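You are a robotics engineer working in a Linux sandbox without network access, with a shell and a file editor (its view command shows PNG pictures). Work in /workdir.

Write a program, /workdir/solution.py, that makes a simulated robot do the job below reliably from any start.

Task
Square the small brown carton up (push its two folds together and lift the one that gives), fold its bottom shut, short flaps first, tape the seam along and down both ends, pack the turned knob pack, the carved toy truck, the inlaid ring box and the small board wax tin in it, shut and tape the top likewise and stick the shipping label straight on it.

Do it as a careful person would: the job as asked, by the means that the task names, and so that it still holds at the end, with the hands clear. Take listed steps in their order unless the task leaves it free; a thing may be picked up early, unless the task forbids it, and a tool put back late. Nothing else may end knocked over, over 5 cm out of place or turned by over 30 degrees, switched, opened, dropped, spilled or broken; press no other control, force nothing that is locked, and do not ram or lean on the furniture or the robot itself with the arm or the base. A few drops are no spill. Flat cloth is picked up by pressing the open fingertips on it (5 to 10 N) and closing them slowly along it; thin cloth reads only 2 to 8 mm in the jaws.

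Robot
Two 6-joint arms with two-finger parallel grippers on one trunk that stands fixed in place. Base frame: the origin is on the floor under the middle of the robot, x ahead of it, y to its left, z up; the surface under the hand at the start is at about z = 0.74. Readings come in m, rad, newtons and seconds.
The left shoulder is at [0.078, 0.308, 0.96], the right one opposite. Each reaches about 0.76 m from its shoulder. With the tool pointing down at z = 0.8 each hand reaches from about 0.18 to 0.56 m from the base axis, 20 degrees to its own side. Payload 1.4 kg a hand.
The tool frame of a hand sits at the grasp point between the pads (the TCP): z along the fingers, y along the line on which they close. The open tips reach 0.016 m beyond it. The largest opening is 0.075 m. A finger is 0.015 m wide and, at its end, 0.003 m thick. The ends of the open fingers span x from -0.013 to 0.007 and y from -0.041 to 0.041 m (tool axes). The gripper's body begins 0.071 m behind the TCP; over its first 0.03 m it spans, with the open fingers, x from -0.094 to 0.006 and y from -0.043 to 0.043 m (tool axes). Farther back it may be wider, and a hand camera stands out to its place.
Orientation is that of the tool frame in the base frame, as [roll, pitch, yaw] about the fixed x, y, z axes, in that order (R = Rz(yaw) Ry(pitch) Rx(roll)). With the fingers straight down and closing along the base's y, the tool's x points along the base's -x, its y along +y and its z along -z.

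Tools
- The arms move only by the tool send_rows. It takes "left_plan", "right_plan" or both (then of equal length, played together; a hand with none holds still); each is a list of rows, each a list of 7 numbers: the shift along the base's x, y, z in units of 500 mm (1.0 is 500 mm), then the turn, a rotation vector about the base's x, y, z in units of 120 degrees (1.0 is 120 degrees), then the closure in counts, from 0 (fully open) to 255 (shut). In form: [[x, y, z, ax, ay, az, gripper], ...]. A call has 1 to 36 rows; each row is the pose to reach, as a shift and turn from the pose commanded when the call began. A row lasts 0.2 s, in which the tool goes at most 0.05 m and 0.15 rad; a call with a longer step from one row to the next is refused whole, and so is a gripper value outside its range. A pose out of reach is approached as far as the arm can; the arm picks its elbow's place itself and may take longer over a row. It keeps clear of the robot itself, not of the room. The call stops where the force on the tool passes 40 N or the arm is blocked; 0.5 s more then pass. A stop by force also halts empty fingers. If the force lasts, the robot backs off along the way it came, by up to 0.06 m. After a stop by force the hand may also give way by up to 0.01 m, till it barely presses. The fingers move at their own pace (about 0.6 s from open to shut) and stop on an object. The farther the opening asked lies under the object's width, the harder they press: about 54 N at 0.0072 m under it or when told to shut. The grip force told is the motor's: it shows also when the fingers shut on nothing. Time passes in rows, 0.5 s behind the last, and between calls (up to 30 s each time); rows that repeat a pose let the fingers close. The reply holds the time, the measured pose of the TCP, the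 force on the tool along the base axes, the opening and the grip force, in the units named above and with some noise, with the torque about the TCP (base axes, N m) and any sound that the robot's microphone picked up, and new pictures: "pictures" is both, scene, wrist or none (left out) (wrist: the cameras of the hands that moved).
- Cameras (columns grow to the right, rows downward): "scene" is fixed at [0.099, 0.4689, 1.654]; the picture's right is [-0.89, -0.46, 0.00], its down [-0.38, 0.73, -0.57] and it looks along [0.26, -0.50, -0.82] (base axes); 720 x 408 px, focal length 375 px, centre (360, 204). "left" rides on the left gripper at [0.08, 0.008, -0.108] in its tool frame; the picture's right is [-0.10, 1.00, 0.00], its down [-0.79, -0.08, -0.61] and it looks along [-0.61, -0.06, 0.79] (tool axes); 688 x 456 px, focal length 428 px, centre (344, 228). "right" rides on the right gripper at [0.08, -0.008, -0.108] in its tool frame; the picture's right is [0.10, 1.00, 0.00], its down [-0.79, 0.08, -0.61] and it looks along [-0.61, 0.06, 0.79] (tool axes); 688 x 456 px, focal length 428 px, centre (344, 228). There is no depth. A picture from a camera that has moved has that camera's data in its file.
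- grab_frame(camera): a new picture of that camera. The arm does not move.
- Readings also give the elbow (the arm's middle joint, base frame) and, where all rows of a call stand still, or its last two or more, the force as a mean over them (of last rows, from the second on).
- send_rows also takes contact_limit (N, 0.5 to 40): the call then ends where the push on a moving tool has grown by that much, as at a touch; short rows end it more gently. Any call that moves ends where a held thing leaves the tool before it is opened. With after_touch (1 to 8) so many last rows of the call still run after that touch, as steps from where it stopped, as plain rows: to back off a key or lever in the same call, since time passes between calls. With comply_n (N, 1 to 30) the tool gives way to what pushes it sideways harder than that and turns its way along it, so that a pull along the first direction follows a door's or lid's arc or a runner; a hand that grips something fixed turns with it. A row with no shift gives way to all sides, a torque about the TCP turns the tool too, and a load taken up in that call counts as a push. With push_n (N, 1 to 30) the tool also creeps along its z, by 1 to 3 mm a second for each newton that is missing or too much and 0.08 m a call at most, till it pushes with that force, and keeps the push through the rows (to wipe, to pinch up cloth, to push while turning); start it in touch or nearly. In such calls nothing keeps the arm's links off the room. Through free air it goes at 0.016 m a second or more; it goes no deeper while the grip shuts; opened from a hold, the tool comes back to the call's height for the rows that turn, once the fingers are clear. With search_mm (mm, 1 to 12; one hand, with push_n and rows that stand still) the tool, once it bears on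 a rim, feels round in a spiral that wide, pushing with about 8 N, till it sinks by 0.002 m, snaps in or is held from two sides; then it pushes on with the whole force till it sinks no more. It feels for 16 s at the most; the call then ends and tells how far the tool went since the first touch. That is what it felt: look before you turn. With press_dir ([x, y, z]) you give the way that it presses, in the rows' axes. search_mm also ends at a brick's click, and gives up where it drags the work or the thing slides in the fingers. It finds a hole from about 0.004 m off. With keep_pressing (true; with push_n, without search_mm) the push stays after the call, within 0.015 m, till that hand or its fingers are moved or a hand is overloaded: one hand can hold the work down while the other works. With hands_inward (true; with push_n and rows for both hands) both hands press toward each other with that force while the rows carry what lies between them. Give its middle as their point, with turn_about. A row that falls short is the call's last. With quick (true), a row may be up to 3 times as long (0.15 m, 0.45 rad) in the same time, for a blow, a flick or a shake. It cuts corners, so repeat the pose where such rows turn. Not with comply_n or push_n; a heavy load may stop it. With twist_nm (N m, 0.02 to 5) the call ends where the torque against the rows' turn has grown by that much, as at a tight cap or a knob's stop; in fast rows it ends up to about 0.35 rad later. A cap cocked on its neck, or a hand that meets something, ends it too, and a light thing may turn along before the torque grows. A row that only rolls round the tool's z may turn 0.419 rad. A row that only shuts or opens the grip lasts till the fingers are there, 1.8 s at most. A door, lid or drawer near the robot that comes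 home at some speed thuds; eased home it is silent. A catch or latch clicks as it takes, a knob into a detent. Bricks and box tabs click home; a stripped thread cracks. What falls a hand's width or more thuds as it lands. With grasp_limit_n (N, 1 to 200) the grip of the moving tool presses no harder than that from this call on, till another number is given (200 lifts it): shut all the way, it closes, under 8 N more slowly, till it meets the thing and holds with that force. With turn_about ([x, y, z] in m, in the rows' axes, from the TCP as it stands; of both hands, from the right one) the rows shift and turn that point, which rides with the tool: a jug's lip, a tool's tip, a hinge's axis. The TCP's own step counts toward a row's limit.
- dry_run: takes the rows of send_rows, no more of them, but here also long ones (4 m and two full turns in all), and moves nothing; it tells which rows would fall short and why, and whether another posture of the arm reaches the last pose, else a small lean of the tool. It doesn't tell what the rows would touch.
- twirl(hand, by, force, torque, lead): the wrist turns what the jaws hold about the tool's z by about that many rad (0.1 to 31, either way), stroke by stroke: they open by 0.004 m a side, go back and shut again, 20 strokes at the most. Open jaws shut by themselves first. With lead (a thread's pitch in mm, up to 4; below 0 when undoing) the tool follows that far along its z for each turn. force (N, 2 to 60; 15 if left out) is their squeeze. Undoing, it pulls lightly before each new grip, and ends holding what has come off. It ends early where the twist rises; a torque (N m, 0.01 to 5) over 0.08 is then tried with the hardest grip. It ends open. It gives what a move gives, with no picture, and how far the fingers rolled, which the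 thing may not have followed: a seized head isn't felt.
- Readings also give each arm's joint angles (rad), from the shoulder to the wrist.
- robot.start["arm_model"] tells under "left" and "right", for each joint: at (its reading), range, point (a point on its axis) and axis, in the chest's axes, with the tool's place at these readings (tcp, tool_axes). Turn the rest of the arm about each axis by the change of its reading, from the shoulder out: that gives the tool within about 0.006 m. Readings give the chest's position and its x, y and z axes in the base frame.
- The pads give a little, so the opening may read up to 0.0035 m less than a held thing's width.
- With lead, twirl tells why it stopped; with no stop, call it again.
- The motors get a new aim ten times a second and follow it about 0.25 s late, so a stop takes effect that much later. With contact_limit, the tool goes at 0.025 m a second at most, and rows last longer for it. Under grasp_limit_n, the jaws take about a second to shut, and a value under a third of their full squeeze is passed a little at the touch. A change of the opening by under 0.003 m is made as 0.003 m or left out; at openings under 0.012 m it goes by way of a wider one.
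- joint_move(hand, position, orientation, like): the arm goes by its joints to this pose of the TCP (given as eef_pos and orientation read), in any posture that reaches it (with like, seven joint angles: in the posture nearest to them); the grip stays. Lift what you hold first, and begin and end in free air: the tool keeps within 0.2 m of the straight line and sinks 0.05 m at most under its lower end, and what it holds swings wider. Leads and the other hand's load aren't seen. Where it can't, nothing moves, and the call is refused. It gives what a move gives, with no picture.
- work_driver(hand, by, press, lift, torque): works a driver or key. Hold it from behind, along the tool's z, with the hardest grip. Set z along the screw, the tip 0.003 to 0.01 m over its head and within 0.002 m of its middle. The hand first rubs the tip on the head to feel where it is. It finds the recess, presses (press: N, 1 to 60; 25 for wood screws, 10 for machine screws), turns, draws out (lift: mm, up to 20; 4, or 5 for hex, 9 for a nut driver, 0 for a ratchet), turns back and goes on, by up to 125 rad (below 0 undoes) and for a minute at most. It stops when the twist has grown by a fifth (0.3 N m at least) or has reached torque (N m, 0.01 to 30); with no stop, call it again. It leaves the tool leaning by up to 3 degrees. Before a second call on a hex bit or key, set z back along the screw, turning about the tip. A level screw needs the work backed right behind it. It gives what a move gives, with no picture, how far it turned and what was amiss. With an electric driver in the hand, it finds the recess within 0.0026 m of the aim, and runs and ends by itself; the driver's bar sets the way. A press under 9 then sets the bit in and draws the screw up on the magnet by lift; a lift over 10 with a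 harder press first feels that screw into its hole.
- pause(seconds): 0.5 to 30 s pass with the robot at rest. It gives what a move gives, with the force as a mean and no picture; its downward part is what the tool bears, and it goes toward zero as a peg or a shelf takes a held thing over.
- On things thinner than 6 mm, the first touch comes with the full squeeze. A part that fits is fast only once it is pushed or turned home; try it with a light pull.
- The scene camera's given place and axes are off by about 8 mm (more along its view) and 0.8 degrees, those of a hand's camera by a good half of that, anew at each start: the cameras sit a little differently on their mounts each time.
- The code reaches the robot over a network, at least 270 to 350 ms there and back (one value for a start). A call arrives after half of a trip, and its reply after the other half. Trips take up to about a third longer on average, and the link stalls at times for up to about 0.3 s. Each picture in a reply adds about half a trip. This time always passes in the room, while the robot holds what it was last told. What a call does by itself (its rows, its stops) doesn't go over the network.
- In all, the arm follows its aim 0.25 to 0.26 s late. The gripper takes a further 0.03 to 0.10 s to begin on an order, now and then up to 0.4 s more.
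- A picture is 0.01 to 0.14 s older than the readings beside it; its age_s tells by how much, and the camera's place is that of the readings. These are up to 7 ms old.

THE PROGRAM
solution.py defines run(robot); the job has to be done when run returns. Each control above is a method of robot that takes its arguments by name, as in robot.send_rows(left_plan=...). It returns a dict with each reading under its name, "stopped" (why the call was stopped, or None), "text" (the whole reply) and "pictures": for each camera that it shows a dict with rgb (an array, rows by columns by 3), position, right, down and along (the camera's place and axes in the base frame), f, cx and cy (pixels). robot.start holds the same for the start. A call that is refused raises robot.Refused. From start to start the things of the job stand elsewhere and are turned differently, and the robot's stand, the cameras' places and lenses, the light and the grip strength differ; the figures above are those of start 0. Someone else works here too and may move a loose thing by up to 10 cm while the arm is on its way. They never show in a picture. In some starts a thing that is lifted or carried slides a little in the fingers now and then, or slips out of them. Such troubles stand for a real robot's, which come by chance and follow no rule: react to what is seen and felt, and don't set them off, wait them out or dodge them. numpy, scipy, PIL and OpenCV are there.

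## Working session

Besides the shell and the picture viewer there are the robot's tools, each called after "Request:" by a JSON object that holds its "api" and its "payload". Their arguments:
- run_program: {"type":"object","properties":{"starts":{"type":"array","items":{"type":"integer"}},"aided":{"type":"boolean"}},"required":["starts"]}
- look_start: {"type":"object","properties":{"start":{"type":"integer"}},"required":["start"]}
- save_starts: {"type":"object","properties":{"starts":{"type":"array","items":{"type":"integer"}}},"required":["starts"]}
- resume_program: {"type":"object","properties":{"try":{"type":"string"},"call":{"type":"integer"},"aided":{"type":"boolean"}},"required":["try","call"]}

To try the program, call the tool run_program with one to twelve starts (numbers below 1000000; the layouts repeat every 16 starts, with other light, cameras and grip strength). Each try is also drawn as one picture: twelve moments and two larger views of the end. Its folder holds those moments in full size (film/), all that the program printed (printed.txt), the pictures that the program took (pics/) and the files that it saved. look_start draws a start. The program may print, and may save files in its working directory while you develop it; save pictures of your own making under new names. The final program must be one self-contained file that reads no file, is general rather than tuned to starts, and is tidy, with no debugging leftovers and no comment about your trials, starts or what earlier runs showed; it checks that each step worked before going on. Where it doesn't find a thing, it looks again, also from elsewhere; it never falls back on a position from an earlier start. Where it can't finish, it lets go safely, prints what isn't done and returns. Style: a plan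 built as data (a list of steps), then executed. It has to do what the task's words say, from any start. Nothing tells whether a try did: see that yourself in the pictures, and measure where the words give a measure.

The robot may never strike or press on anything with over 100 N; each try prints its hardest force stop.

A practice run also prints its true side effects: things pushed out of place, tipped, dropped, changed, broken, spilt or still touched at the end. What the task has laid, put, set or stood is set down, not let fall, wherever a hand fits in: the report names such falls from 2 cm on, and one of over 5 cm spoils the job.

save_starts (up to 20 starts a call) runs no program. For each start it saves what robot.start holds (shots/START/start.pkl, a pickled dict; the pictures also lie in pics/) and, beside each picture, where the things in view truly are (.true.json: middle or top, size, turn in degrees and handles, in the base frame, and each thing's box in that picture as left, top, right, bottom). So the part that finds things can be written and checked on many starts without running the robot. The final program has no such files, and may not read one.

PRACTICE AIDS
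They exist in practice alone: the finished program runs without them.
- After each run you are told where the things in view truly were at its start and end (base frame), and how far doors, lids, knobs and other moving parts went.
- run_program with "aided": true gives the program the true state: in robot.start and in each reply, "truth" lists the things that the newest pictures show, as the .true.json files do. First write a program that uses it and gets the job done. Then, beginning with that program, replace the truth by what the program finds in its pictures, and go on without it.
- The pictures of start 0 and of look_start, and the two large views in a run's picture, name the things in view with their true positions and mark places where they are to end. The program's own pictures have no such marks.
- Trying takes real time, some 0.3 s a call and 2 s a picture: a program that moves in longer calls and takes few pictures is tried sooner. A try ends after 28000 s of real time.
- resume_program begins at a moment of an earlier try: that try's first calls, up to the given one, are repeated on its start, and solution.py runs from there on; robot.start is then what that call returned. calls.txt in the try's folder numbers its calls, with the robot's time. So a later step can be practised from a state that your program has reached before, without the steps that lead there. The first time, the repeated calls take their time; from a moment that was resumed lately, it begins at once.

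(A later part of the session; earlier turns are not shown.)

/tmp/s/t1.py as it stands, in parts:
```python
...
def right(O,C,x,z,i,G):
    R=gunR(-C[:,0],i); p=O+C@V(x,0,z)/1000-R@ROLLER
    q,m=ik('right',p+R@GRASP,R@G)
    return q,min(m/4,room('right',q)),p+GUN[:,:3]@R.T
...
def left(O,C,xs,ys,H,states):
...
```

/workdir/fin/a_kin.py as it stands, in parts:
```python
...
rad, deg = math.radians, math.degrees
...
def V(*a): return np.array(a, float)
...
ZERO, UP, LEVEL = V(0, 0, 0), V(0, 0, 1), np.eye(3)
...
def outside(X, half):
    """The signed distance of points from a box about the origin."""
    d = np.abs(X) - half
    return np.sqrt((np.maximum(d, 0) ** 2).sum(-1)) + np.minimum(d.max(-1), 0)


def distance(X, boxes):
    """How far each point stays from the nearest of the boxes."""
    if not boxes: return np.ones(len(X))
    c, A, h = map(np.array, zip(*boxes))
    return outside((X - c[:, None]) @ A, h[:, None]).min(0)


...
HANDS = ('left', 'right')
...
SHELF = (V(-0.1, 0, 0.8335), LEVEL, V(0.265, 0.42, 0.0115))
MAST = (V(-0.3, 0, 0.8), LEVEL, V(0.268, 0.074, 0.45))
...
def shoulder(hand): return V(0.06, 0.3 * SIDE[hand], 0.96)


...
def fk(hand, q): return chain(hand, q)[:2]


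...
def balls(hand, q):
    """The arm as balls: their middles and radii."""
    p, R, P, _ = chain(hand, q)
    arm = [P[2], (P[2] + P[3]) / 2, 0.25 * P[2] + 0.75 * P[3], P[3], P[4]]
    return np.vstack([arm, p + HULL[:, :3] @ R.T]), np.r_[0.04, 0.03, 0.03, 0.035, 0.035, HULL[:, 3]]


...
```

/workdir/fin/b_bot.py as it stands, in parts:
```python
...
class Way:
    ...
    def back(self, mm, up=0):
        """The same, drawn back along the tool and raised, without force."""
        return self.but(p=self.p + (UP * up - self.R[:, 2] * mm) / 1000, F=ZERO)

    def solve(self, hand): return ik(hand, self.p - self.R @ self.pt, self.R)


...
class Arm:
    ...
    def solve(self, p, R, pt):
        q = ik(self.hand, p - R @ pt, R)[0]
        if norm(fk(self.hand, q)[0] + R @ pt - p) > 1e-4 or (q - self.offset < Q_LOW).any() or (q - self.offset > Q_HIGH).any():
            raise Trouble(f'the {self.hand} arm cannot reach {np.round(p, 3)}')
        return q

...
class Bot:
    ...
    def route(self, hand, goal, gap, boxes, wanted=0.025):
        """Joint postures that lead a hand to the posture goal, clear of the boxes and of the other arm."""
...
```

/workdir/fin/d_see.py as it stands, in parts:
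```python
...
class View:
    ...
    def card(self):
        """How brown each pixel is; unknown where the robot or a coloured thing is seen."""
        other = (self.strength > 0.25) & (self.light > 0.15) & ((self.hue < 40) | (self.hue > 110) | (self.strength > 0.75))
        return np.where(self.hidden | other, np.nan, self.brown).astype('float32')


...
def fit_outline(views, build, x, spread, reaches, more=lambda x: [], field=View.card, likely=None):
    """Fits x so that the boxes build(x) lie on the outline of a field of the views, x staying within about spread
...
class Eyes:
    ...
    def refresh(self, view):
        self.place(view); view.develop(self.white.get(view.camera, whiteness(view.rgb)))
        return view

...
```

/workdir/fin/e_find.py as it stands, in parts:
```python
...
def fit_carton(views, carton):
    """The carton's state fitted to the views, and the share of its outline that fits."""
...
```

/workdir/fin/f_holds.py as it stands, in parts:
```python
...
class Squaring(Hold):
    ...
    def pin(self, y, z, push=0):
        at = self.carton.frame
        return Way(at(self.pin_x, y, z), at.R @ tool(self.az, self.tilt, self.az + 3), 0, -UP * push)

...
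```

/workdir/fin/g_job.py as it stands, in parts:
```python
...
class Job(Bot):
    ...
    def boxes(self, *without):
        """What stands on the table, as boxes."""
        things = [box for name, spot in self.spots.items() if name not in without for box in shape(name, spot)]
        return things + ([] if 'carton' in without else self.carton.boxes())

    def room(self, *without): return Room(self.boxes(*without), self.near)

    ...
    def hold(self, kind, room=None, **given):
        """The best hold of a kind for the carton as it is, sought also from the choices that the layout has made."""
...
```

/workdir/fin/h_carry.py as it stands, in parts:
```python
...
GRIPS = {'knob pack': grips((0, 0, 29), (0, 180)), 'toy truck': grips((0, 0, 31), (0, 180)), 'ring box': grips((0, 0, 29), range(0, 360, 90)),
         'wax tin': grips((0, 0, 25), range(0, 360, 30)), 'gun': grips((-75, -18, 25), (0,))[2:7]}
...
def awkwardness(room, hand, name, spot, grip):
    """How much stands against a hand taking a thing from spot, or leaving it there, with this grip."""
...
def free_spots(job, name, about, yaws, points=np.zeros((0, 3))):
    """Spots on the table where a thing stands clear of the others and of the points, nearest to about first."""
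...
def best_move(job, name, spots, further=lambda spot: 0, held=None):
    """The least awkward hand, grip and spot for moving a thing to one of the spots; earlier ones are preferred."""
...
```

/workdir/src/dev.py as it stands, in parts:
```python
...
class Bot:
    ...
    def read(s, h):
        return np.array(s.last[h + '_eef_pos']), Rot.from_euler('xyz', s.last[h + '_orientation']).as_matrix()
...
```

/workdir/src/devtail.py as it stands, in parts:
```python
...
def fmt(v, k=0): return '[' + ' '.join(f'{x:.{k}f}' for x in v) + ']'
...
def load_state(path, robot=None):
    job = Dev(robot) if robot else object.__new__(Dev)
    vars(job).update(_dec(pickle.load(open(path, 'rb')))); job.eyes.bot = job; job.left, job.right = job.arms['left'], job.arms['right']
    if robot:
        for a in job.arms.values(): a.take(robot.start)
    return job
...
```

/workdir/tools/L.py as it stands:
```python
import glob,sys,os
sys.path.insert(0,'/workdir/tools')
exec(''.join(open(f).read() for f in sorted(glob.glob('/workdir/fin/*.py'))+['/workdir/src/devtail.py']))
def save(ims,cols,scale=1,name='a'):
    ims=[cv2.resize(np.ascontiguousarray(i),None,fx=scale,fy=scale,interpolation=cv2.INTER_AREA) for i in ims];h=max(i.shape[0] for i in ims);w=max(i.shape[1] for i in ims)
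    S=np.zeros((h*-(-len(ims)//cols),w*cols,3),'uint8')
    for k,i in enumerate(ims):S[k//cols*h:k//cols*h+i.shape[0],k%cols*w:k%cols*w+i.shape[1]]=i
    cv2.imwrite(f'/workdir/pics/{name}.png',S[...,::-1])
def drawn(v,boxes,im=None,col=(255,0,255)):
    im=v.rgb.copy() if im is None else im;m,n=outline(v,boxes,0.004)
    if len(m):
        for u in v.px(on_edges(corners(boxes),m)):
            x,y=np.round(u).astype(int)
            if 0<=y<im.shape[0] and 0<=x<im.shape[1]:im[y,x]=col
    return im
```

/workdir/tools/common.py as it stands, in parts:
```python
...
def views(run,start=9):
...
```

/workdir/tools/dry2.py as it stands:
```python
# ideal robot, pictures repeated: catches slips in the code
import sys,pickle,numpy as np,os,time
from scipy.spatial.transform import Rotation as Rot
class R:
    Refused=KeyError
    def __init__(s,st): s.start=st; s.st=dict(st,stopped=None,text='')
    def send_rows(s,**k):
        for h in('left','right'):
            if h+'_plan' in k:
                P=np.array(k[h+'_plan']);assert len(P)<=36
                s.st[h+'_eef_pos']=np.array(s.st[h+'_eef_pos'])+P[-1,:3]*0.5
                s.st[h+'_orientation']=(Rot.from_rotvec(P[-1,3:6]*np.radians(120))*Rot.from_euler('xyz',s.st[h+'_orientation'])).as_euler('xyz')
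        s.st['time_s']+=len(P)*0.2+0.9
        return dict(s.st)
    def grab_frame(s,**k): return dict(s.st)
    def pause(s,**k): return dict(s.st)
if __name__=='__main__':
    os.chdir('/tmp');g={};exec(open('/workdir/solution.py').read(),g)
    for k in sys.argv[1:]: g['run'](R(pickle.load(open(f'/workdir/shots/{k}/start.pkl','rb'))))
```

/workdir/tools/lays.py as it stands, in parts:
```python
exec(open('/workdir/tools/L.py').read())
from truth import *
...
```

Request:
{"api": "run_program", "payload": {"starts": [0,3,4,10,13], "aided": true}}

```text
start 0: the program ran to its end; ended at 449 s after 181 calls; force stops 0; side effects: none; picture: runs/064_start0/film.png
truly, at the start (base frame, m): small brown carton middle [0.506, -0.221, 0.742], turned -89.0 degrees; turned knob pack middle [0.447, 0.208, 0.758], turned -175.0 degrees; small brown carton inside top [0.461, -0.222, 0.818], turned -89.0 degrees; carved toy truck middle [0.492, 0.017, 0.759], turned 97.0 degrees; inlaid ring box middle [0.363, -0.055, 0.759], turned -13.0 degrees; small board wax tin middle [0.323, 0.085, 0.755], turned -37.0 degrees; shipping label middle [0.594, 0.043, 0.815], turned -102.0 degrees; small brown carton left bottom flap middle [0.42, -0.188, 0.748], turned to 0.0 degrees (shut 90.0, open 0.0); small brown carton front bottom flap middle [0.417, -0.223, 0.742], turned to 0.0 degrees (shut 90.0, open 0.0); small brown carton left wall middle [0.505, -0.186, 0.748], turned to 2.0 degrees (shut 90.0, open 0.0); small brown carton back bottom flap middle [0.42, -0.373, 0.751], turned to 0.0 degrees (shut 90.0, open 0.0); small brown carton back wall middle [0.509, -0.371, 0.751], turned to 178.0 degrees (shut 90.0, open 0.0); small brown carton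 left top flap middle [0.59, -0.184, 0.748], turned to 0.0 degrees (shut 90.0, open 0.0); small brown carton front top flap middle [0.595, -0.219, 0.742], turned to 0.0 degrees (shut 90.0, open 0.0); small brown carton back top flap middle [0.598, -0.369, 0.751], turned to 0.0 degrees (shut 90.0, open 0.0); label feeder middle [0.619, 0.038, 0.777], turned -102.0 degrees
truly, at the end (base frame, m): small brown carton middle [0.431, -0.082, 0.742], turned -78.0 degrees; turned knob pack middle [0.447, 0.208, 0.758], turned -175.0 degrees; small brown carton inside top [0.388, -0.091, 0.818], turned -78.0 degrees; carved toy truck middle [0.557, 0.187, 0.759], turned 96.0 degrees; inlaid ring box middle [0.336, 0.179, 0.759], turned -13.0 degrees; small board wax tin middle [0.323, 0.085, 0.755], turned -37.0 degrees; shipping label middle [0.594, 0.043, 0.815], turned -102.0 degrees; small brown carton right bottom flap middle [0.385, -0.281, 0.744], turned to -0.0 degrees (shut 90.0, open 0.0); small brown carton back bottom flap middle [0.375, -0.247, 0.751], turned to 0.1 degrees (shut 90.0, open 0.0); red tape gun middle [0.485, -0.604, 0.769], turned 28.0 degrees; small brown carton back wall middle [0.462, -0.229, 0.751], turned to 178.0 degrees (shut 90.0, open 0.0); small brown carton front bottom flap middle [0.344, -0.1, 0.742], turned to 0.0 degrees (shut 90.0, open 0.0); small brown carton back top flap middle [0.549, -0.211, 0.751], turned to 0.0 degrees (shut 90.0, open 0.0)
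truly, parts that move: small brown carton left bottom flap turns from 90 (shut) to 0 (open) degrees: 0 at the start, 0 to 0.5 on the way, 0.4 at the end; small brown carton front bottom flap turns from 90 (shut) to 0 (open) degrees: 0 at the start, -0.1 to 0.1 on the way, 0 at the end; small brown carton left wall turns from 90 (shut) to 0 (open) degrees: 2 at the start, 2 to 2 on the way, 2 at the end; small brown carton back bottom flap turns from 90 (shut) to 0 (open) degrees: 0 at the start, 0 to 0.1 on the way, 0.1 at the end; small brown carton back wall turns from 90 (shut) to 0 (open) degrees: 178 at the start, 178 to 178 on the way, 178 at the end; small brown carton left top flap turns from 90 (shut) to 0 (open) degrees: 0 at the start, 0 to 0 on the way, 0 at the end; small brown carton front top flap turns from 90 (shut) to 0 (open) degrees: 0 at the start, 0 to 0.1 on the way, 0.1 at the end; small brown carton back top flap turns from 90 (shut) to 0 (open) degrees: 0 at the start, 0 to 0 on the way, 0 at the end
  see #39 [513 -215 -88] 0.88 n18 err[-5 8 -0]1
0 survey #39 t82 cpu11 
  layout [425 -93 -74] [431 -76 -39] [433 -79 -81] [1.3]
1 arrange #39 t82 cpu22 
  Dragging -0.00 -0.01 -0 -85 -61 28 10 140 -20 8 0 | 0.2
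  toy truck #39 5.2 left tilt40 [495 23 98] [557 200 98]
  ring box #54 0.0 left tilt10 [367 -53 -101] [337 180 -101]
2 make room #70 t174 cpu4 
  Dragging -0.00 -0.01 -0 -85 -61 28 10 140 -20 8 0 | 0.2
  see #86 [436 -100 -75] 0.79 n5 err[-4 7 -0]1
  Squaring -25 75 35 179 29 | 1.6
  Dragging -0.00 0.00 0 -30 20 18 0 140 -20 8 0 | 0.0
  see #102 [433 -98 -75] 0.82 n5 err[-5 6 -0]1
3 drag #102 t0 cpu7 
  Squaring -25 75 35 180 29 | 0.7
  ledge -115 [2.3 2.0 2.0 2.2 2.1 2.2 2.2 2.1 2.2 4.9 4.9 4.8 9.5]
    -117.0 7.7
    -118.5 1.8
  see #155 [438 -79 -77] 0.29 n5 sk87 [-0 -1 -1 3] err[-2 7 -0]1
  see #167 [437 -81 -78] 0.23 n10 sk88 [0 -2 -0 4] err[-0 6 -0]0
  see #178 [437 -81 -77] 0.23 n15 sk88 [-3 -1 -1 3] err[0 6 -0]1
FAILED 4 square #181: the carton is not to be seen as it should be

start 3: the program ran to its end; ended at 314 s after 131 calls; force stops 0; side effects: none; picture: runs/064_start3/film.png
truly, at the start (base frame, m): turned knob pack middle [0.52, 0.119, 0.758], turned -159.0 degrees; small brown carton inside top [0.262, -0.26, 0.818], turned -66.0 degrees; carved toy truck middle [0.278, -0.017, 0.759], turned 30.0 degrees; inlaid ring box middle [0.394, 0.002, 0.759], turned -19.0 degrees; small board wax tin middle [0.284, 0.165, 0.755], turned -17.0 degrees; shipping label middle [0.488, -0.011, 0.815], turned -88.0 degrees; small brown carton left wall middle [0.288, -0.209, 0.748], turned to 2.0 degrees (shut 90.0, open 0.0); small brown carton left top flap middle [0.365, -0.174, 0.748], turned to 0.0 degrees (shut 90.0, open 0.0); small brown carton front top flap middle [0.383, -0.205, 0.742], turned to 0.0 degrees (shut 90.0, open 0.0); small brown carton left bottom flap middle [0.21, -0.244, 0.748], turned to 0.0 degrees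 (shut 90.0, open 0.0); small brown carton front bottom flap middle [0.221, -0.278, 0.742], turned to 0.0 degrees (shut 90.0, open 0.0); small brown carton back wall middle [0.364, -0.378, 0.751], turned to 178.0 degrees (shut 90.0, open 0.0); small brown carton back top flap middle [0.445, -0.341, 0.751], turned to 0.0 degrees (shut 90.0, open 0.0); small brown carton back bottom flap middle [0.283, -0.414, 0.751], turned to 0.0 degrees (shut 90.0, open 0.0); label feeder middle [0.514, -0.01, 0.777], turned -88.0 degrees; carton leaflet middle [0.665, -0.323, 0.873], turned -87.0 degrees
truly, at the end (base frame, m): small brown carton middle [0.392, -0.272, 0.742], turned -90.0 degrees; turned knob pack middle [0.52, 0.119, 0.758], turned -159.0 degrees; small brown carton inside top [0.347, -0.272, 0.818], turned -90.0 degrees; carved toy truck middle [0.288, 0.036, 0.759], turned 119.0 degrees; inlaid ring box middle [0.365, 0.076, 0.759], turned -15.0 degrees; small board wax tin middle [0.284, 0.165, 0.755], turned -17.0 degrees; shipping label middle [0.488, -0.011, 0.815], turned -88.0 degrees; small brown carton left bottom flap middle [0.307, -0.237, 0.748], turned to 0.0 degrees (shut 90.0, open 0.0); small brown carton front bottom flap middle [0.303, -0.272, 0.742], turned to 0.1 degrees (shut 90.0, open 0.0); small brown carton right bottom flap middle [0.307, -0.457, 0.744], turned to 0.0 degrees (shut 90.0, open 0.0); small brown carton right wall middle [0.392, -0.457, 0.744], turned to 2.0 degrees (shut 90.0, open 0.0); red tape gun middle [0.35, -0.699, 0.769], turned -1.0 degrees; small brown carton left wall middle [0.392, -0.237, 0.748], turned to 2.0 degrees (shut 90.0, open 0.0); small brown carton back bottom flap middle [0.303, -0.422, 0.751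], turned to 0.0 degrees (shut 90.0, open 0.0); small brown carton back wall middle [0.392, -0.422, 0.751], turned to 178.0 degrees (shut 90.0, open 0.0); small brown carton back top flap middle [0.481, -0.421, 0.751], turned to 0.0 degrees (shut 90.0, open 0.0)
truly, parts that move: small brown carton left wall turns from 90 (shut) to 0 (open) degrees: 2 at the start, 2 to 2 on the way, 2 at the end; small brown carton left top flap turns from 90 (shut) to 0 (open) degrees: 0 at the start, 0 to 0 on the way, 0 at the end; small brown carton front top flap turns from 90 (shut) to 0 (open) degrees: 0 at the start, 0 to 0 on the way, 0 at the end; small brown carton left bottom flap turns from 90 (shut) to 0 (open) degrees: 0 at the start, 0 to 0 on the way, 0 at the end; small brown carton front bottom flap turns from 90 (shut) to 0 (open) degrees: 0 at the start, 0 to 0.1 on the way, 0.1 at the end; small brown carton back wall turns from 90 (shut) to 0 (open) degrees: 178 at the start, 178 to 178 on the way, 178 at the end; small brown carton back top flap turns from 90 (shut) to 0 (open) degrees: 0 at the start, 0 to 0 on the way, 0 at the end; small brown carton back bottom flap turns from 90 (shut) to 0 (open) degrees: 0 at the start, 0 to 0 on the way, 0 at the end
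  see #40 [302 -239 -65] 0.84 n18 err[-1 1 -0]1
0 survey #40 t86 cpu10 
  layout [407 -268 -90] [401 -146 -48] [430 -199 -93] [30.6 0.8]
1 arrange #40 t86 cpu30 
  Dragging 0.00 0.00 0 -85 -21 28 10 140 -20 8 0 | 0.2
  ring box #40 1.7 left tilt30 [395 6 75] [389 60 75]
  ring box #48 2.3 left tilt30 [392 6 69] [389 60 75]
  ring box #56 2.2 left tilt30 [392 7 69] [389 60 75]
  ring box #64 2.2 right tilt10 [393 7 68] [369 80 75]
  toy truck #81 0.0 left tilt0 [281 -16 -150] [289 40 -60]
  gun #97 0.8 right tilt10 [355 -565 -22] [349 -700 0]
2 make room #112 t264 cpu6 
  Dragging 0.00 0.00 0 -85 -21 28 10 140 -20 8 0 | 0.2
  see #129 [392 -269 -90] 0.85 n5 err[-3 0 -0]0
  Squaring -35 38 27 180 29 | 0.5
  Raising 0 40 19 90 0.38 -0.04 -0.03 | 0.4
3 drag #129 t0 cpu7 
  Squaring -35 38 27 180 29 | 0.5
  #131 NOTE None ["left hand out of reach, approached as far as the arm can: row 10 (row 10: the arm would meet the robot's body; short by "]
FAILED 4 square #131: the left hand was stopped on its way

start 4: the program ran to its end; ended at 435 s after 177 calls; force stops 0; side effects: none; picture: runs/064_start4/film.png
truly, at the start (base frame, m): turned knob pack middle [0.507, 0.102, 0.758], turned 6.0 degrees; small brown carton inside top [0.513, -0.194, 0.818], turned -120.0 degrees; carved toy truck middle [0.375, 0.083, 0.759], turned -32.0 degrees; inlaid ring box middle [0.643, 0.096, 0.759], turned 84.0 degrees; small board wax tin middle [0.384, -0.074, 0.755], turned 106.0 degrees; shipping label middle [0.706, -0.079, 0.815], turned -91.0 degrees; small brown carton back bottom flap middle [0.399, -0.301, 0.751], turned to 0.0 degrees (shut 90.0, open 0.0); small brown carton back wall middle [0.475, -0.346, 0.751], turned to 178.0 degrees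 (shut 90.0, open 0.0); small brown carton front bottom flap middle [0.475, -0.172, 0.742], turned to 0.0 degrees (shut 90.0, open 0.0); small brown carton left bottom flap middle [0.496, -0.143, 0.748], turned to 0.0 degrees (shut 90.0, open 0.0); small brown carton left wall middle [0.569, -0.186, 0.748], turned to 2.0 degrees (shut 90.0, open 0.0); small brown carton back top flap middle [0.552, -0.391, 0.751], turned to 0.0 degrees (shut 90.0, open 0.0); small brown carton front top flap middle [0.628, -0.261, 0.742], turned to 0.0 degrees (shut 90.0, open 0.0); small brown carton left top flap middle [0.642, -0.229, 0.748], turned to 0.0 degrees (shut 90.0, open 0.0)
truly, at the end (base frame, m): small brown carton middle [0.372, -0.133, 0.866], turned -40.0 degrees; turned knob pack middle [0.507, 0.102, 0.758], turned 6.0 degrees; small brown carton inside top [0.422, -0.074, 0.911], turned -40.0 degrees; carved toy truck middle [0.394, 0.141, 0.759], turned 12.0 degrees; inlaid ring box middle [0.643, 0.096, 0.759], turned 84.0 degrees; small board wax tin middle [0.502, 0.21, 0.755], turned 106.0 degrees; shipping label middle [0.706, -0.079, 0.815], turned -91.0 degrees; small brown carton front bottom flap middle [0.373, -0.133, 0.955], turned to 0.3 degrees (shut 90.0, open 0.0); small brown carton right bottom flap middle [0.516, -0.155, 0.951], turned to 0.1 degrees (shut 90.0, open 0.0); small brown carton front top flap middle [0.373, -0.132, 0.778], turned to 1.7 degrees (shut 90.0, open 0.0); small brown carton right wall middle [0.516, -0.155, 0.866], turned to 80.2 degrees (shut 90.0, open 0.0); small brown carton left bottom flap middle [0.345, -0.011, 0.951], turned to 0.4 degrees (shut 90.0, open 0.0); small brown carton right top flap middle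 [0.516, -0.155, 0.782], turned to -0.0 degrees (shut 90.0, open 0.0); small brown carton left wall middle [0.345, -0.011, 0.866], turned to 80.2 degrees (shut 90.0, open 0.0)
truly, parts that move: small brown carton back bottom flap turns from 90 (shut) to 0 (open) degrees: 0 at the start, -10.4 to 1.7 on the way, 1.5 at the end; small brown carton back wall turns from 90 (shut) to 0 (open) degrees: 178 at the start, 45 to 178 on the way, 99.8 at the end; small brown carton front bottom flap turns from 90 (shut) to 0 (open) degrees: 0 at the start, -0.1 to 0.8 on the way, 0.3 at the end; small brown carton left bottom flap turns from 90 (shut) to 0 (open) degrees: 0 at the start, 0 to 0.5 on the way, 0.4 at the end; small brown carton left wall turns from 90 (shut) to 0 (open) degrees: 2 at the start, 2 to 135 on the way, 80.2 at the end; small brown carton back top flap turns from 90 (shut) to 0 (open) degrees: 0 at the start, 0 to 0 on the way, 0 at the end; small brown carton front top flap turns from 90 (shut) to 0 (open) degrees: 0 at the start, 0 to 1.7 on the way, 1.7 at the end; small brown carton left top flap turns from 90 (shut) to 0 (open) degrees: 0 at the start, 0 to 0 on the way, 0 at the end
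  see #33 [553 -220 -121] 0.91 n15 err[2 3 -0]-1
0 survey #33 t69 cpu9 
  layout [489 -99 -85] [433 -89 -40] [429 -95 -83] [0.3]
1 arrange #33 t69 cpu12 
  Dragging 0.01 -0.05 13 -87 -99 29 51 140 -20 8 0 | 0.5
  toy truck #33 0.0 left tilt0 [377 83 -33] [393 140 12]
  wax tin #47 0.0 left tilt10 [387 -76 -146] [493 200 -146]
  #55 NOTE stopped in row 4 (left hand): the held thing left the tool; the commanded pose is now the  []
  wax tin #57 0.0 left tilt10 [382 -74 -146] [493 200 -146]
  wax tin #59 0.0 left tilt0 [363 -64 -145] [493 200 -146]
2 make room #74 t166 cpu8 
  Dragging 0.01 -0.05 13 -87 -99 29 51 140 -20 8 0 | 0.5
  see #91 [499 -103 -88] 0.84 n5 err[2 2 -0]-0
  Squaring -25 75 35 180 29 | 0.0
  Raising 0 45 18 90 0.30 0.00 0.00 | 0.0
3 drag #91 t0 cpu6 
  Squaring -25 75 35 180 29 | 0.0
  ledge -121 [4.0 4.2 4.0 4.2 4.0 3.8 5.7 7.0 6.7 11.3]
    -123.0 2.8
  see #135 [502 -98 -88] 0.77 n5 sk85 [-1 -1 -0 1] err[2 3 -0]-1
4 square #135 t0 cpu2 
  Raising 0 45 18 90 0.30 0.00 0.00 | 0.0
  see #153 [432 -84 -40] 0.55 n5 sk80 [3 -1 0 2] err[0 1 0]-0
  see #164 [432 -84 -41] 0.56 n10 sk80 [2 -1 1 1] err[0 1 0]-1
  see #175 [432 -84 -41] 0.53 n15 sk80 [3 -1 0 1] err[-0 1 0]-1
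FAILED 5 stand up #177: the carton is not to be seen as it should be

start 10: the program ran to its end; ended at 521 s after 225 calls; force stops 0; side effects: none; picture: runs/064_start10/film.png
truly, at the start (base frame, m): small brown carton middle [0.448, -0.163, 0.742], turned 2.0 degrees; turned knob pack middle [0.471, 0.086, 0.758], turned -10.0 degrees; small brown carton inside top [0.45, -0.208, 0.818], turned 2.0 degrees; carved toy truck middle [0.35, 0.192, 0.759], turned -113.0 degrees; inlaid ring box middle [0.432, 0.17, 0.759], turned 179.0 degrees; small board wax tin middle [0.433, 0.332, 0.755], turned -27.0 degrees; shipping label middle [0.592, 0.081, 0.815], turned -125.0 degrees; small brown carton left wall middle [0.413, -0.165, 0.748], turned to 2.0 degrees (shut 90.0, open 0.0); small brown carton left top flap middle [0.409, -0.08, 0.748], turned to 0.0 degrees (shut 90.0, open 0.0); small brown carton left bottom flap middle [0.416, -0.249, 0.748], turned to 0.0 degrees (shut 90.0, open 0.0); small brown carton front top flap middle [0.444, -0.074, 0.742], turned to 0.0 degrees (shut 90.0, open 0.0); small brown carton front bottom flap middle [0.451, -0.252, 0.742], turned to 0.0 degrees (shut 90.0, open 0.0); label feeder middle [0.613, 0.066, 0.777], turned -125.0 degrees; red tape gun middle [0.459, -0.375, 0.769], turned 2.0 degrees; small brown carton back wall middle [0.597, -0.157, 0.751], turned to 178.0 degrees (shut 90.0, open 0.0); small brown carton back top flap middle [0.594, -0.068, 0.751], turned to 0.0 degrees (shut 90.0, open 0.0)
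truly, at the end (base frame, m): small brown carton middle [0.385, -0.123, 0.866], turned -38.0 degrees; small brown carton inside top [0.432, -0.063, 0.911], turned -38.0 degrees; carved toy truck middle [0.35, 0.192, 0.759], turned -113.0 degrees; inlaid ring box middle [0.432, 0.17, 0.759], turned 179.0 degrees; small board wax tin middle [0.433, 0.332, 0.755], turned -27.0 degrees; small brown carton left bottom flap middle [0.352, -0.001, 0.951], turned to 0.4 degrees (shut 90.0, open 0.0); small brown carton front bottom flap middle [0.385, -0.123, 0.955], turned to 0.1 degrees (shut 90.0, open 0.0); small brown carton left wall middle [0.352, -0.001, 0.866], turned to 81.5 degrees (shut 90.0, open 0.0); small brown carton back bottom flap middle [0.495, -0.017, 0.955], turned to 1.0 degrees (shut 90.0, open 0.0); small brown carton right bottom flap middle [0.528, -0.139, 0.951], turned to 0.7 degrees (shut 90.0, open 0.0); small brown carton back wall middle [0.496, -0.017, 0.866], turned to 98.5 degrees (shut 90.0, open 0.0); small brown carton right wall middle [0.528, -0.139, 0.866], turned to 81.5 degrees (shut 90.0, open 0.0); small brown carton left top flap middle [0.352, -0.001, 0.782], turned to 0.0 degrees (shut 90.0, open 0.0); small brown carton front top flap middle [0.386, -0.123, 0.778], turned to 1.7 degrees (shut 90.0, open 0.0); small brown carton back top flap middle [0.496, -0.017, 0.778], turned to 0.0 degrees (shut 90.0, open 0.0); small brown carton right top flap middle [0.528, -0.139, 0.782], turned to -0.0 degrees (shut 90.0, open 0.0)
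truly, parts that move: small brown carton left wall turns from 90 (shut) to 0 (open) degrees: 2 at the start, 2 to 134.2 on the way, 81.5 at the end; small brown carton left top flap turns from 90 (shut) to 0 (open) degrees: 0 at the start, 0 to 0 on the way, 0 at the end; small brown carton left bottom flap turns from 90 (shut) to 0 (open) degrees: 0 at the start, 0 to 0.4 on the way, 0.4 at the end; small brown carton front top flap turns from 90 (shut) to 0 (open) degrees: 0 at the start, 0 to 1.7 on the way, 1.7 at the end; small brown carton front bottom flap turns from 90 (shut) to 0 (open) degrees: 0 at the start, -0.1 to 1.2 on the way, 0.1 at the end; small brown carton back wall turns from 90 (shut) to 0 (open) degrees: 178 at the start, 45.8 to 178 on the way, 98.5 at the end; small brown carton back top flap turns from 90 (shut) to 0 (open) degrees: 0 at the start, 0 to 0 on the way, 0 at the end; small brown carton back bottom flap turns from 90 (shut) to 0 (open) degrees: 0 at the start, -13.7 to 1.1 on the way, 1 at the end
  see #39 [437 -167 2] 0.83 n18 err[-12 -4 -0]0
0 survey #39 t80 cpu10 
  layout [424 -115 -74] [433 -74 -38] [427 -99 -84] [0.3]
1 arrange #39 t80 cpu22 
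  Dragging -0.00 0.00 2 -50 37 20 7 124 -34 13 -13 | 0.0
  knob pack #39 0.1 left tilt20 [465 82 -10] [521 188 -55]
  gun #53 0.0 right tilt0 [445 -378 3] [421 -532 -20]
2 make room #67 t160 cpu4 
  Dragging -0.00 0.00 2 -50 37 20 7 124 -34 13 -13 | 0.0
  see #84 [416 -142 -21] 0.82 n5 err[-9 -8 -0]-0
  Dragging 0.00 0.00 0 -31 22 18 -1 141 -21 8 -1 | 0.0
  see #101 [415 -127 -40] 0.68 n5 err[-5 -9 -0]-0
  Dragging 0.00 0.00 0 -30 20 18 0 140 -20 8 0 | 0.0
  see #117 [418 -121 -63] 0.75 n5 err[-2 -11 -0]1
  Dragging 0.00 0.00 0 -30 20 18 0 140 -20 8 0 | 0.0
  see #132 [419 -121 -64] 0.77 n5 err[-1 -11 -0]0
  Dragging 0.00 0.00 0 -30 20 18 -0 140 -20 8 0 | 0.0
  see #149 [419 -119 -66] 0.80 n5 err[-1 -10 -0]0
  Squaring -6 59 33 158 28 | 0.2
  Raising 8 44 19 90 0.30 0.00 0.00 | 0.1
3 drag #149 t0 cpu16 
  Squaring -6 59 33 158 28 | 0.2
  ledge -107 [2.1 2.4 2.5 2.1 2.1 2.1 2.4 1.9 3.5 4.7 4.7 4.9 4.9 4.9 4.7 4.7 5.2]
    -109.0 2.5
  see #208 [431 -111 -70] 0.62 n5 sk85 [2 1 1 3] err[-1 -10 -0]-0
4 square #208 t0 cpu3 
  Raising 0 45 18 90 0.30 -0.00 -0.00 | 3.2
  see #225 [433 -74 -38] 0.74 n5 sk81 [0 1 1 2] err[-4 -8 0]0
5 stand up #225 t0 cpu4

start 13: the program ran to its end; ended at 541 s after 217 calls; force stops 1, the hardest at 40 N; side effects: none; picture: runs/064_start13/film.png
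truly, at the start (base frame, m): small brown carton middle [0.418, -0.194, 0.742], turned -73.0 degrees; turned knob pack middle [0.492, 0.197, 0.758], turned -53.0 degrees; small brown carton inside top [0.375, -0.207, 0.818], turned -73.0 degrees; carved toy truck middle [0.309, 0.204, 0.759], turned 162.0 degrees; inlaid ring box middle [0.356, 0.04, 0.759], turned 169.0 degrees; small board wax tin middle [0.272, 0.062, 0.755], turned 69.0 degrees; shipping label middle [0.509, 0.012, 0.815], turned -59.0 degrees; small brown carton left bottom flap middle [0.326, -0.185, 0.748], turned to 0.0 degrees (shut 90.0, open 0.0); small brown carton front bottom flap middle [0.333, -0.22, 0.742], turned to 0.0 degrees (shut 90.0, open 0.0); small brown carton left wall middle [0.408, -0.161, 0.748], turned to 2.0 degrees (shut 90.0, open 0.0); small brown carton back bottom flap middle [0.376, -0.364, 0.751], turned to 0.0 degrees (shut 90.0, open 0.0); small brown carton back wall middle [0.461, -0.338, 0.751], turned to 178.0 degrees (shut 90.0, open 0.0); small brown carton left top flap middle [0.489, -0.136, 0.748], turned to 0.0 degrees (shut 90.0, open 0.0); small brown carton front top flap middle [0.503, -0.169, 0.742], turned to 0.0 degrees (shut 90.0, open 0.0); small brown carton back top flap middle [0.546, -0.312, 0.751], turned to 0.0 degrees (shut 90.0, open 0.0); label feeder middle [0.531, 0.025, 0.777], turned -59.0 degrees
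truly, at the end (base frame, m): small brown carton middle [0.437, -0.238, 0.742], turned -86.0 degrees; turned knob pack middle [0.492, 0.197, 0.758], turned -53.0 degrees; carved toy truck middle [0.309, 0.204, 0.759], turned 162.0 degrees; inlaid ring box middle [0.372, 0.093, 0.759], turned 169.0 degrees; small board wax tin middle [0.272, 0.062, 0.755], turned 69.0 degrees; shipping label middle [0.509, 0.012, 0.815], turned -59.0 degrees; small brown carton back bottom flap middle [0.349, -0.254, 0.895], turned to 0.0 degrees (shut 90.0, open 0.0); small brown carton left bottom flap middle [0.346, -0.137, 0.819], turned to 0.4 degrees (shut 90.0, open 0.0); small brown carton back wall middle [0.437, -0.249, 0.895], turned to 94.1 degrees (shut 90.0, open 0.0); small brown carton left wall middle [0.43, -0.132, 0.819], turned to 85.9 degrees (shut 90.0, open 0.0); small brown carton right bottom flap middle [0.359, -0.36, 0.818], turned to 0.6 degrees (shut 90.0, open 0.0); small brown carton back top flap middle [0.526, -0.243, 0.896], turned to -1.3 degrees (shut 90.0, open 0.0); small brown carton front bottom flap middle [0.348, -0.244, 0.742], turned to -0.1 degrees (shut 90.0, open 0.0); small brown carton left top flap middle [0.515, -0.127, 0.819], turned to 1.2 degrees (shut 90.0, open 0.0); small brown carton right wall middle [0.444, -0.355, 0.818], turned to 85.9 degrees (shut 90.0, open 0.0); small brown carton right top flap middle [0.529, -0.35, 0.818], turned to -0.0 degrees (shut 90.0, open 0.0)
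truly, parts that move: small brown carton left bottom flap turns from 90 (shut) to 0 (open) degrees: 0 at the start, 0 to 0.4 on the way, 0.4 at the end; small brown carton front bottom flap turns from 90 (shut) to 0 (open) degrees: 0 at the start, -0.1 to 0.9 on the way, -0.1 at the end; small brown carton left wall turns from 90 (shut) to 0 (open) degrees: 2 at the start, 2 to 135 on the way, 85.9 at the end; small brown carton back bottom flap turns from 90 (shut) to 0 (open) degrees: 0 at the start, 0 to 0 on the way, 0 at the end; small brown carton back wall turns from 90 (shut) to 0 (open) degrees: 178 at the start, 45 to 178 on the way, 94.1 at the end; small brown carton left top flap turns from 90 (shut) to 0 (open) degrees: 0 at the start, 0 to 4.3 on the way, 1.2 at the end; small brown carton front top flap turns from 90 (shut) to 0 (open) degrees: 0 at the start, 0 to 0 on the way, 0 at the end; small brown carton back top flap turns from 90 (shut) to 0 (open) degrees: 0 at the start, -1.4 to 0 on the way, -1.3 at the end
  see #40 [409 -210 -76] 0.88 n18 err[14 -12 -0]-3
0 survey #40 t96 cpu11 
  layout [414 -256 -91] [411 -137 -45] [408 -190 -92] [3.8 2.7 0.8]
1 arrange #40 t96 cpu46 
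  Dragging 0.00 0.00 0 -85 -29 27 1 140 -20 8 0 | 0.1
  ring box #40 0.0 left tilt10 [359 29 -103] [377 80 -103]
  gun #55 0.0 right tilt0 [355 -590 6] [357 -680 -20]
2 make room #69 t178 cpu2 
  Dragging 0.00 0.00 0 -85 -29 27 1 140 -20 8 0 | 0.1
  see #86 [418 -251 -86] 0.62 n5 err[16 -9 -0]-3
  Squaring -38 57 34 176 29 | 1.6
  Dragging 0.00 0.00 0 -85 -29 27 1 140 -20 8 0 | 0.1
  see #102 [415 -251 -87] 0.58 n5 err[16 -11 -0]-2
  see #113 [415 -252 -87] 0.66 n10 err[16 -10 -0]-2
  Squaring -36 57 33 180 29 | 1.6
  Dragging 0.00 -0.00 -0 -85 -33 26 4 140 -20 8 0 | 0.1
  see #130 [415 -252 -88] 0.62 n5 err[16 -10 -0]-3
  Squaring -35 58 33 181 29 | 1.6
  Dragging 0.00 -0.00 -0 -85 -33 26 4 140 -20 8 0 | 0.1
  see #148 [415 -253 -88] 0.71 n5 err[17 -10 -0]-3
3 drag #148 t0 cpu20 
  Squaring -36 57 33 180 29 | 1.6
  #164 NOTE stopped in row 7 (left hand): the force on the tool passed its limit at 40 N (the readings []
  ledge -107 [2.3 2.6 2.2 2.2 2.2 6.8 2.7 2.5 2.5 2.3 3.6 3.7 4.7 4.2 4.6 4.6 4.6]
    -109.0 2.1
  #199 NOTE None ["left hand out of reach, approached as far as the arm can: row 3 (row 3: the arm would meet the robot's body; short by 0."]
  see #206 [428 -254 -88] 0.57 n4 sk86 [-3 1 -3 -0] err[15 -10 -0]-2
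  #215 NOTE None ['right hand out of reach, approached as far as the arm can: row 17 (row 17: the arm would meet the other arm; short by 0.']
  see #216 [427 -256 -88] 0.57 n8 sk87 [0 5 -1 0] err[18 -11 -0]-2
  #217 NOTE None ['left hand out of reach, approached as far as the arm can: row 1 (row 1: the arm would meet the other arm; short by 0.047']
FAILED 4 square #217: the left hand was stopped on its way
```

```bash
cd /workdir && cat > /tmp/v.py <<'E'
exec(open('/workdir/tools/L.py').read())
j=load_state(f'runs/{sys.argv[1]}.pkl');vs=[j.eyes.refresh(v) for v in j.views[-int(sys.argv[2]):]]
c,sh=fit_carton(vs,j.carton);print(sh,[f'{fit_outline([v],lambda x:c.boxes(),V(0),V(1),(5,))[1]:.2f}' for v in vs])
save([drawn(v,c.boxes()) for v in vs]+[np.repeat(np.nan_to_num(vs[1].card(),nan=.5)[...,None]*255,3,2).astype('uint8')],3,0.75)
E
export OMP_NUM_THREADS=1; python3 /tmp/v.py 064_start4/fail 5; sed -n '130,133p' runs/064_start3/calls.txt | cut -c1-400; sed -n '41,49p' runs/064_start3/calls.txt | cut -c1-200; ls runs/064_start3
```

```text
0.5922953451043339 ['0.61', '0.51', '0.38', '0.61', '0.73']
130 311.2 s send_rows
131 314.1 s send_rows
41 119.7 s send_rows
42 120.0 s grab_frame
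43 123.7 s send_rows
44 124.0 s grab_frame
45 127.2 s send_rows
46 127.5 s grab_frame
47 132.2 s send_rows
48 132.5 s grab_frame
49 137.0 s send_rows
calls.txt
fail.pkl
film
film.png
pics
printed.txt
s1.pkl
s2.pkl
s3.pkl
s4.pkl
solution.py
```

View /workdir/pics/a.png

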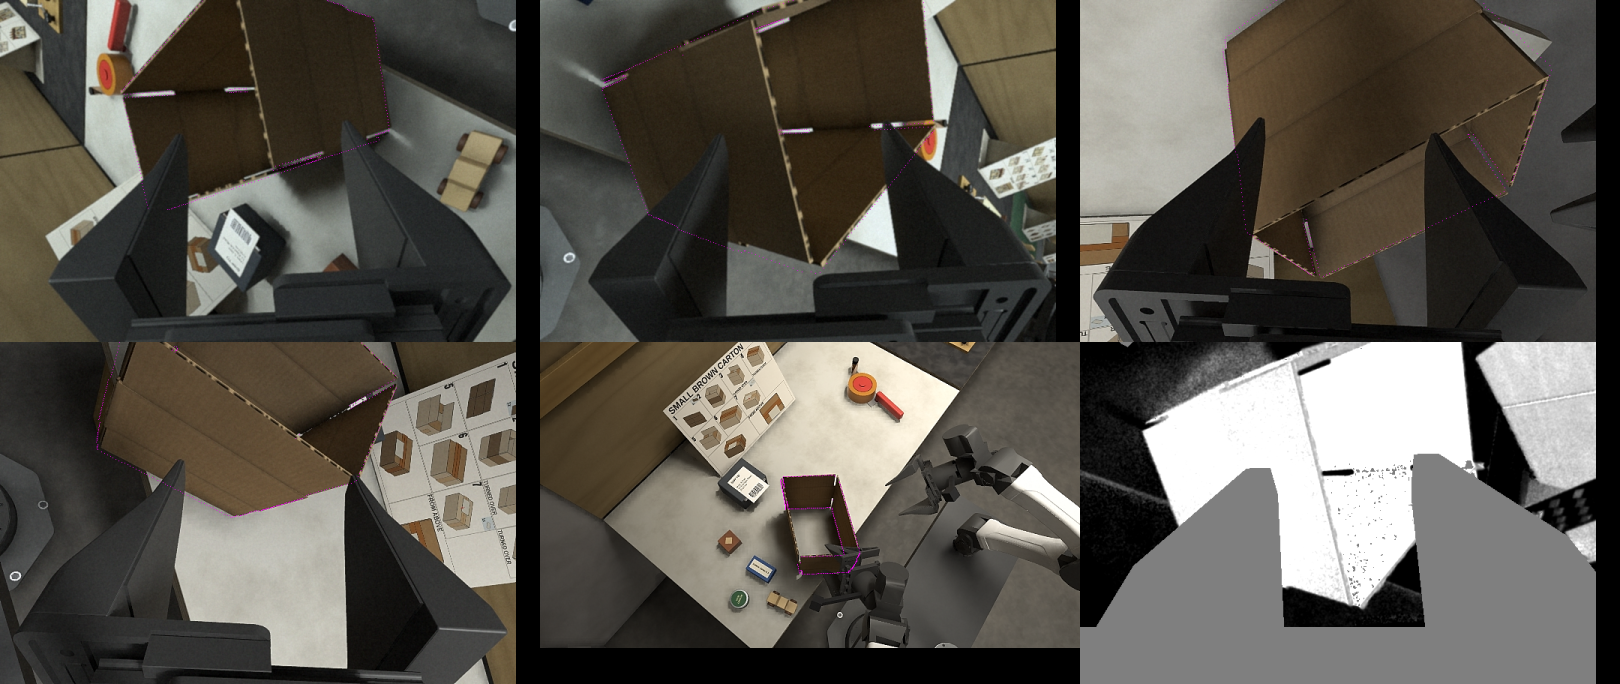

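```bash
cd /workdir && cat > /tmp/t4.py <<'E'
exec(open('/workdir/tools/L.py').read())
def det(hand,q):
    X,r=balls(hand,q);post=outside(X-shoulder(hand)+UP*.08,UP*.08)-.057-r;d=distance(X,[SHELF])-r;m=distance(X,[MAST])-r
    print(hand,fmt(np.degrees(q)),'tcp',fmt(fk(hand,q)[0]*1e3),'shelf',fmt([d.min()*1e3,d.argmin()]),'post',fmt([post.min()*1e3,post.argmin()]),'mast',fmt([m.min()*1e3]),'elbow/wrist/ball',*[fmt(X[i]*1e3) for i in (0,3,4)])
j=load_state('runs/064_start3/fail.pkl');print(fmt(np.degrees(j.left.offset),1));det('left',j.left.q_read)
j=load_state('runs/064_start3/s4.pkl');det('left',j.left.q);h=j.hold(Squaring);w=h.pin(-146,30);q=w.solve('left')[0];det('left',q)
for q in j.route('left',q,0,j.boxes()):det('left',q)
j=load_state('runs/064_start13/fail.pkl');print(*[fmt(np.degrees(a.offset),1) for a in j.arms.values()]);det('left',j.left.q_read);det('right',j.right.q_read);X,r=balls('left',j.left.q_read);Y,s=balls('right',j.right.q_read);D=norm(X[:,None]-Y,axis=2)-r[:,None]-s;print(D.min(),np.unravel_index(D.argmin(),D.shape))
j=load_state('runs/064_start13/s4.pkl');h=j.hold(Squaring);det('left',h.pin(-110,6).solve('left')[0]-j.left.offset);det('left',h.pin(-110,6).back(45,10).solve('left')[0]-j.left.offset)
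j=load_state('runs/064_start3/s2.pkl');b=best_move(j,'ring box',free_spots(j,'ring box',j.spots['ring box']+V(0,.05,0),[75]))
import dry2
for h in HANDS: print(h,sorted((round(awkwardness(j.room('ring box'),h,'ring box',j.spots['ring box'],g),1),round(deg(math.acos(-g.R[2,2])))) for g in GRIPS['ring box'])[:4])
E
export OMP_NUM_THREADS=1; python3 /tmp/t4.py; sed -n '50,58p' runs/064_start3/calls.txt | tr '\n' ';'; ls runs/064_start3/pics | grep -v json | sed -n '18,30p' | tr '\n' ' '
```

```text
[-0.1 0.3 0.7 -1.2 0.0 -1.8]
left [75 53 69 26 103 -38] tcp [271 -224 824] shelf [44 10] post [183 0] mast [114] elbow/wrist/ball [122 77 1119] [185 -153 1038] [196 -190 975]
left [71 29 104 -6 111 -103] tcp [330 -182 942] shelf [111 7] post [177 0] mast [124] elbow/wrist/ball [108 160 1191] [179 -48 1065] [198 -103 1020]
  Squaring -35 38 27 180 29 | 0.5
left [76 61 59 34 101 -19] tcp [242 -227 784] shelf [13 10] post [185 0] mast [115] elbow/wrist/ball [123 56 1086] [183 -178 1014] [191 -209 947]
left [76 61 59 34 101 -19] tcp [242 -227 784] shelf [13 10] post [185 0] mast [115] elbow/wrist/ball [123 56 1086] [183 -178 1014] [191 -209 947]
[2.8 0.4 -0.2 -3.0 2.4 1.4] [-3.0 -0.2 -0.1 2.6 -1.0 -0.4]
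left [77 40 70 42 126 -89] tcp [313 -179 972] shelf [135 7] post [180 0] mast [102] elbow/wrist/ball [104 115 1162] [163 -128 1133] [171 -162 1067]
right [6 -27 111 70 96 -82] tcp [298 -338 1066] shelf [249 14] post [159 0] mast [196] elbow/wrist/ball [-39 -310 1195] [197 -287 1280] [229 -283 1214]
0.09931153635878008 (np.int64(5), np.int64(7))
  Squaring -36 57 33 180 29 | 1.6
left [70 67 56 34 109 -24] tcp [313 -196 756] shelf [63 5] post [186 0] mast [141] elbow/wrist/ball [149 52 1062] [229 -173 979] [238 -200 911]
left [72 58 63 37 110 -22] tcp [292 -184 804] shelf [52 10] post [184 0] mast [126] elbow/wrist/ball [134 68 1101] [208 -162 1027] [217 -188 959]
  ring box #40 1.7 left tilt30 [395 6 75] [389 60 75]
left [(np.float64(1.6), 30), (np.float64(3.1), 20), (np.float64(3.3), 40), (np.float64(5.3), 10)]
right [(np.float64(1.6), 30), (np.float64(3.1), 20), (np.float64(3.3), 40), (np.float64(4.5), 20)]
50 137.3 s grab_frame;51 140.9 s send_rows;52 141.2 s grab_frame;53 144.2 s send_rows;54 144.6 s grab_frame;55 148.4 s send_rows;56 148.7 s grab_frame;57 152.1 s send_rows;58 152.4 s grab_frame;042_left.png 045_left.png 048_left.png 050_left.png 055_left.png 057_scene.png 059_left.png 062_left.png 064_left.png 067_scene.png 069_left.png 071_left.png 074_left.png 
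```

```bash
cd /workdir && grep -l dry_run src/*.py tools/*.py runs/*/solution.py | head; f=$(grep -l dry_run runs/*/solution.py | tail -1); grep -n -B12 -A8 dry_run $f | tail -32 | cut -c1-220; ls $(dirname $f); head -c 700 $(dirname $f)/printed.txt; cat > /tmp/v2.py <<'E'
exec(open('/workdir/tools/L.py').read())
save([cv2.imread(f'/workdir/runs/{f}')[...,::-1] for f in sys.argv[3:]],int(sys.argv[1]),float(sys.argv[2]))
E
python3 /tmp/v2.py 3 0.6 064_start3/pics/04{2,5}_left.png 064_start3/pics/055_left.png
```

```text
src/e9.py
runs/019_start9/solution.py
61-    cmd = goal; h = 'left'; q0 = ik(h, *goal[h])[0]
62-    t0 = time.time()
63-    for k in range(260):
64-        while True:
65-            p = V(rng.uniform(0.12, 0.42), rng.uniform(-0.3, 0.4), rng.uniform(0.75, 1.08))
66-            R = tool(rng.uniform(-100, 40), rng.uniform(0, 100), rng.uniform(-120, 120))
67-            q, m = ik(h, p, R)
68-            if m < 0.05: continue
69-            P = fk(h, q, True)[2]; cam = p + R @ V(0.08, 0, -0.108)
70-            if min(P[3][0], P[4][0], cam[0], p[0]) < 0.26 and min(P[3][2], P[4][2], cam[2]) > 0.77: break
71-        qm = q0.copy(); qm[0] = q[0]; qm[4:] = q[4:]
72-        way = [fk(h, q0 + (qm - q0) * j / 6) for j in range(1, 7)] + [fk(h, qm + (q - qm) * j / 30) for j in range(1, 31)]
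73:        try: r = robot.dry_run(left_plan=[row(h, *w) for w in way])
74-        except robot.Refused as e: print(e); continue
75-        out.append((way, {a: b for a, b in r.items() if a != 'pictures'}))
76-        if k < 4: print({a: b for a, b in r.items() if a != 'pictures'}.keys(), r['text'][:330])
77-    pickle.dump(out, open('id.pkl', 'wb'))
calls.txt
film
film.png
id.pkl
printed.txt
solution.py
dict_keys(['stopped', 'text', 'left hand would fall short']) left hand would fall short: row 34, 35, 36 (row 34: the arm would meet the robot's body; short by 0.006 m and 0.0 rad; no clear posture reaches the last pose from here; it does with the tool turned by [-0.192, 0.175, -0.035] rad about the base axes)
dict_keys(['stopped', 'text', 'left hand would fall short']) left hand would fall short: row 28, 29, 30, 31, 32, 33, 34, 35, 36 (row 28: the arm would meet the robot's body; short by 0.007 m and 0.017 rad; no clear posture reaches the last pose from here; it does with the tool turned by [0.07, 0.244, -0.017] rad about the base axes)
dict_keys(['stopped', 'text', 'every row is in reach']
```

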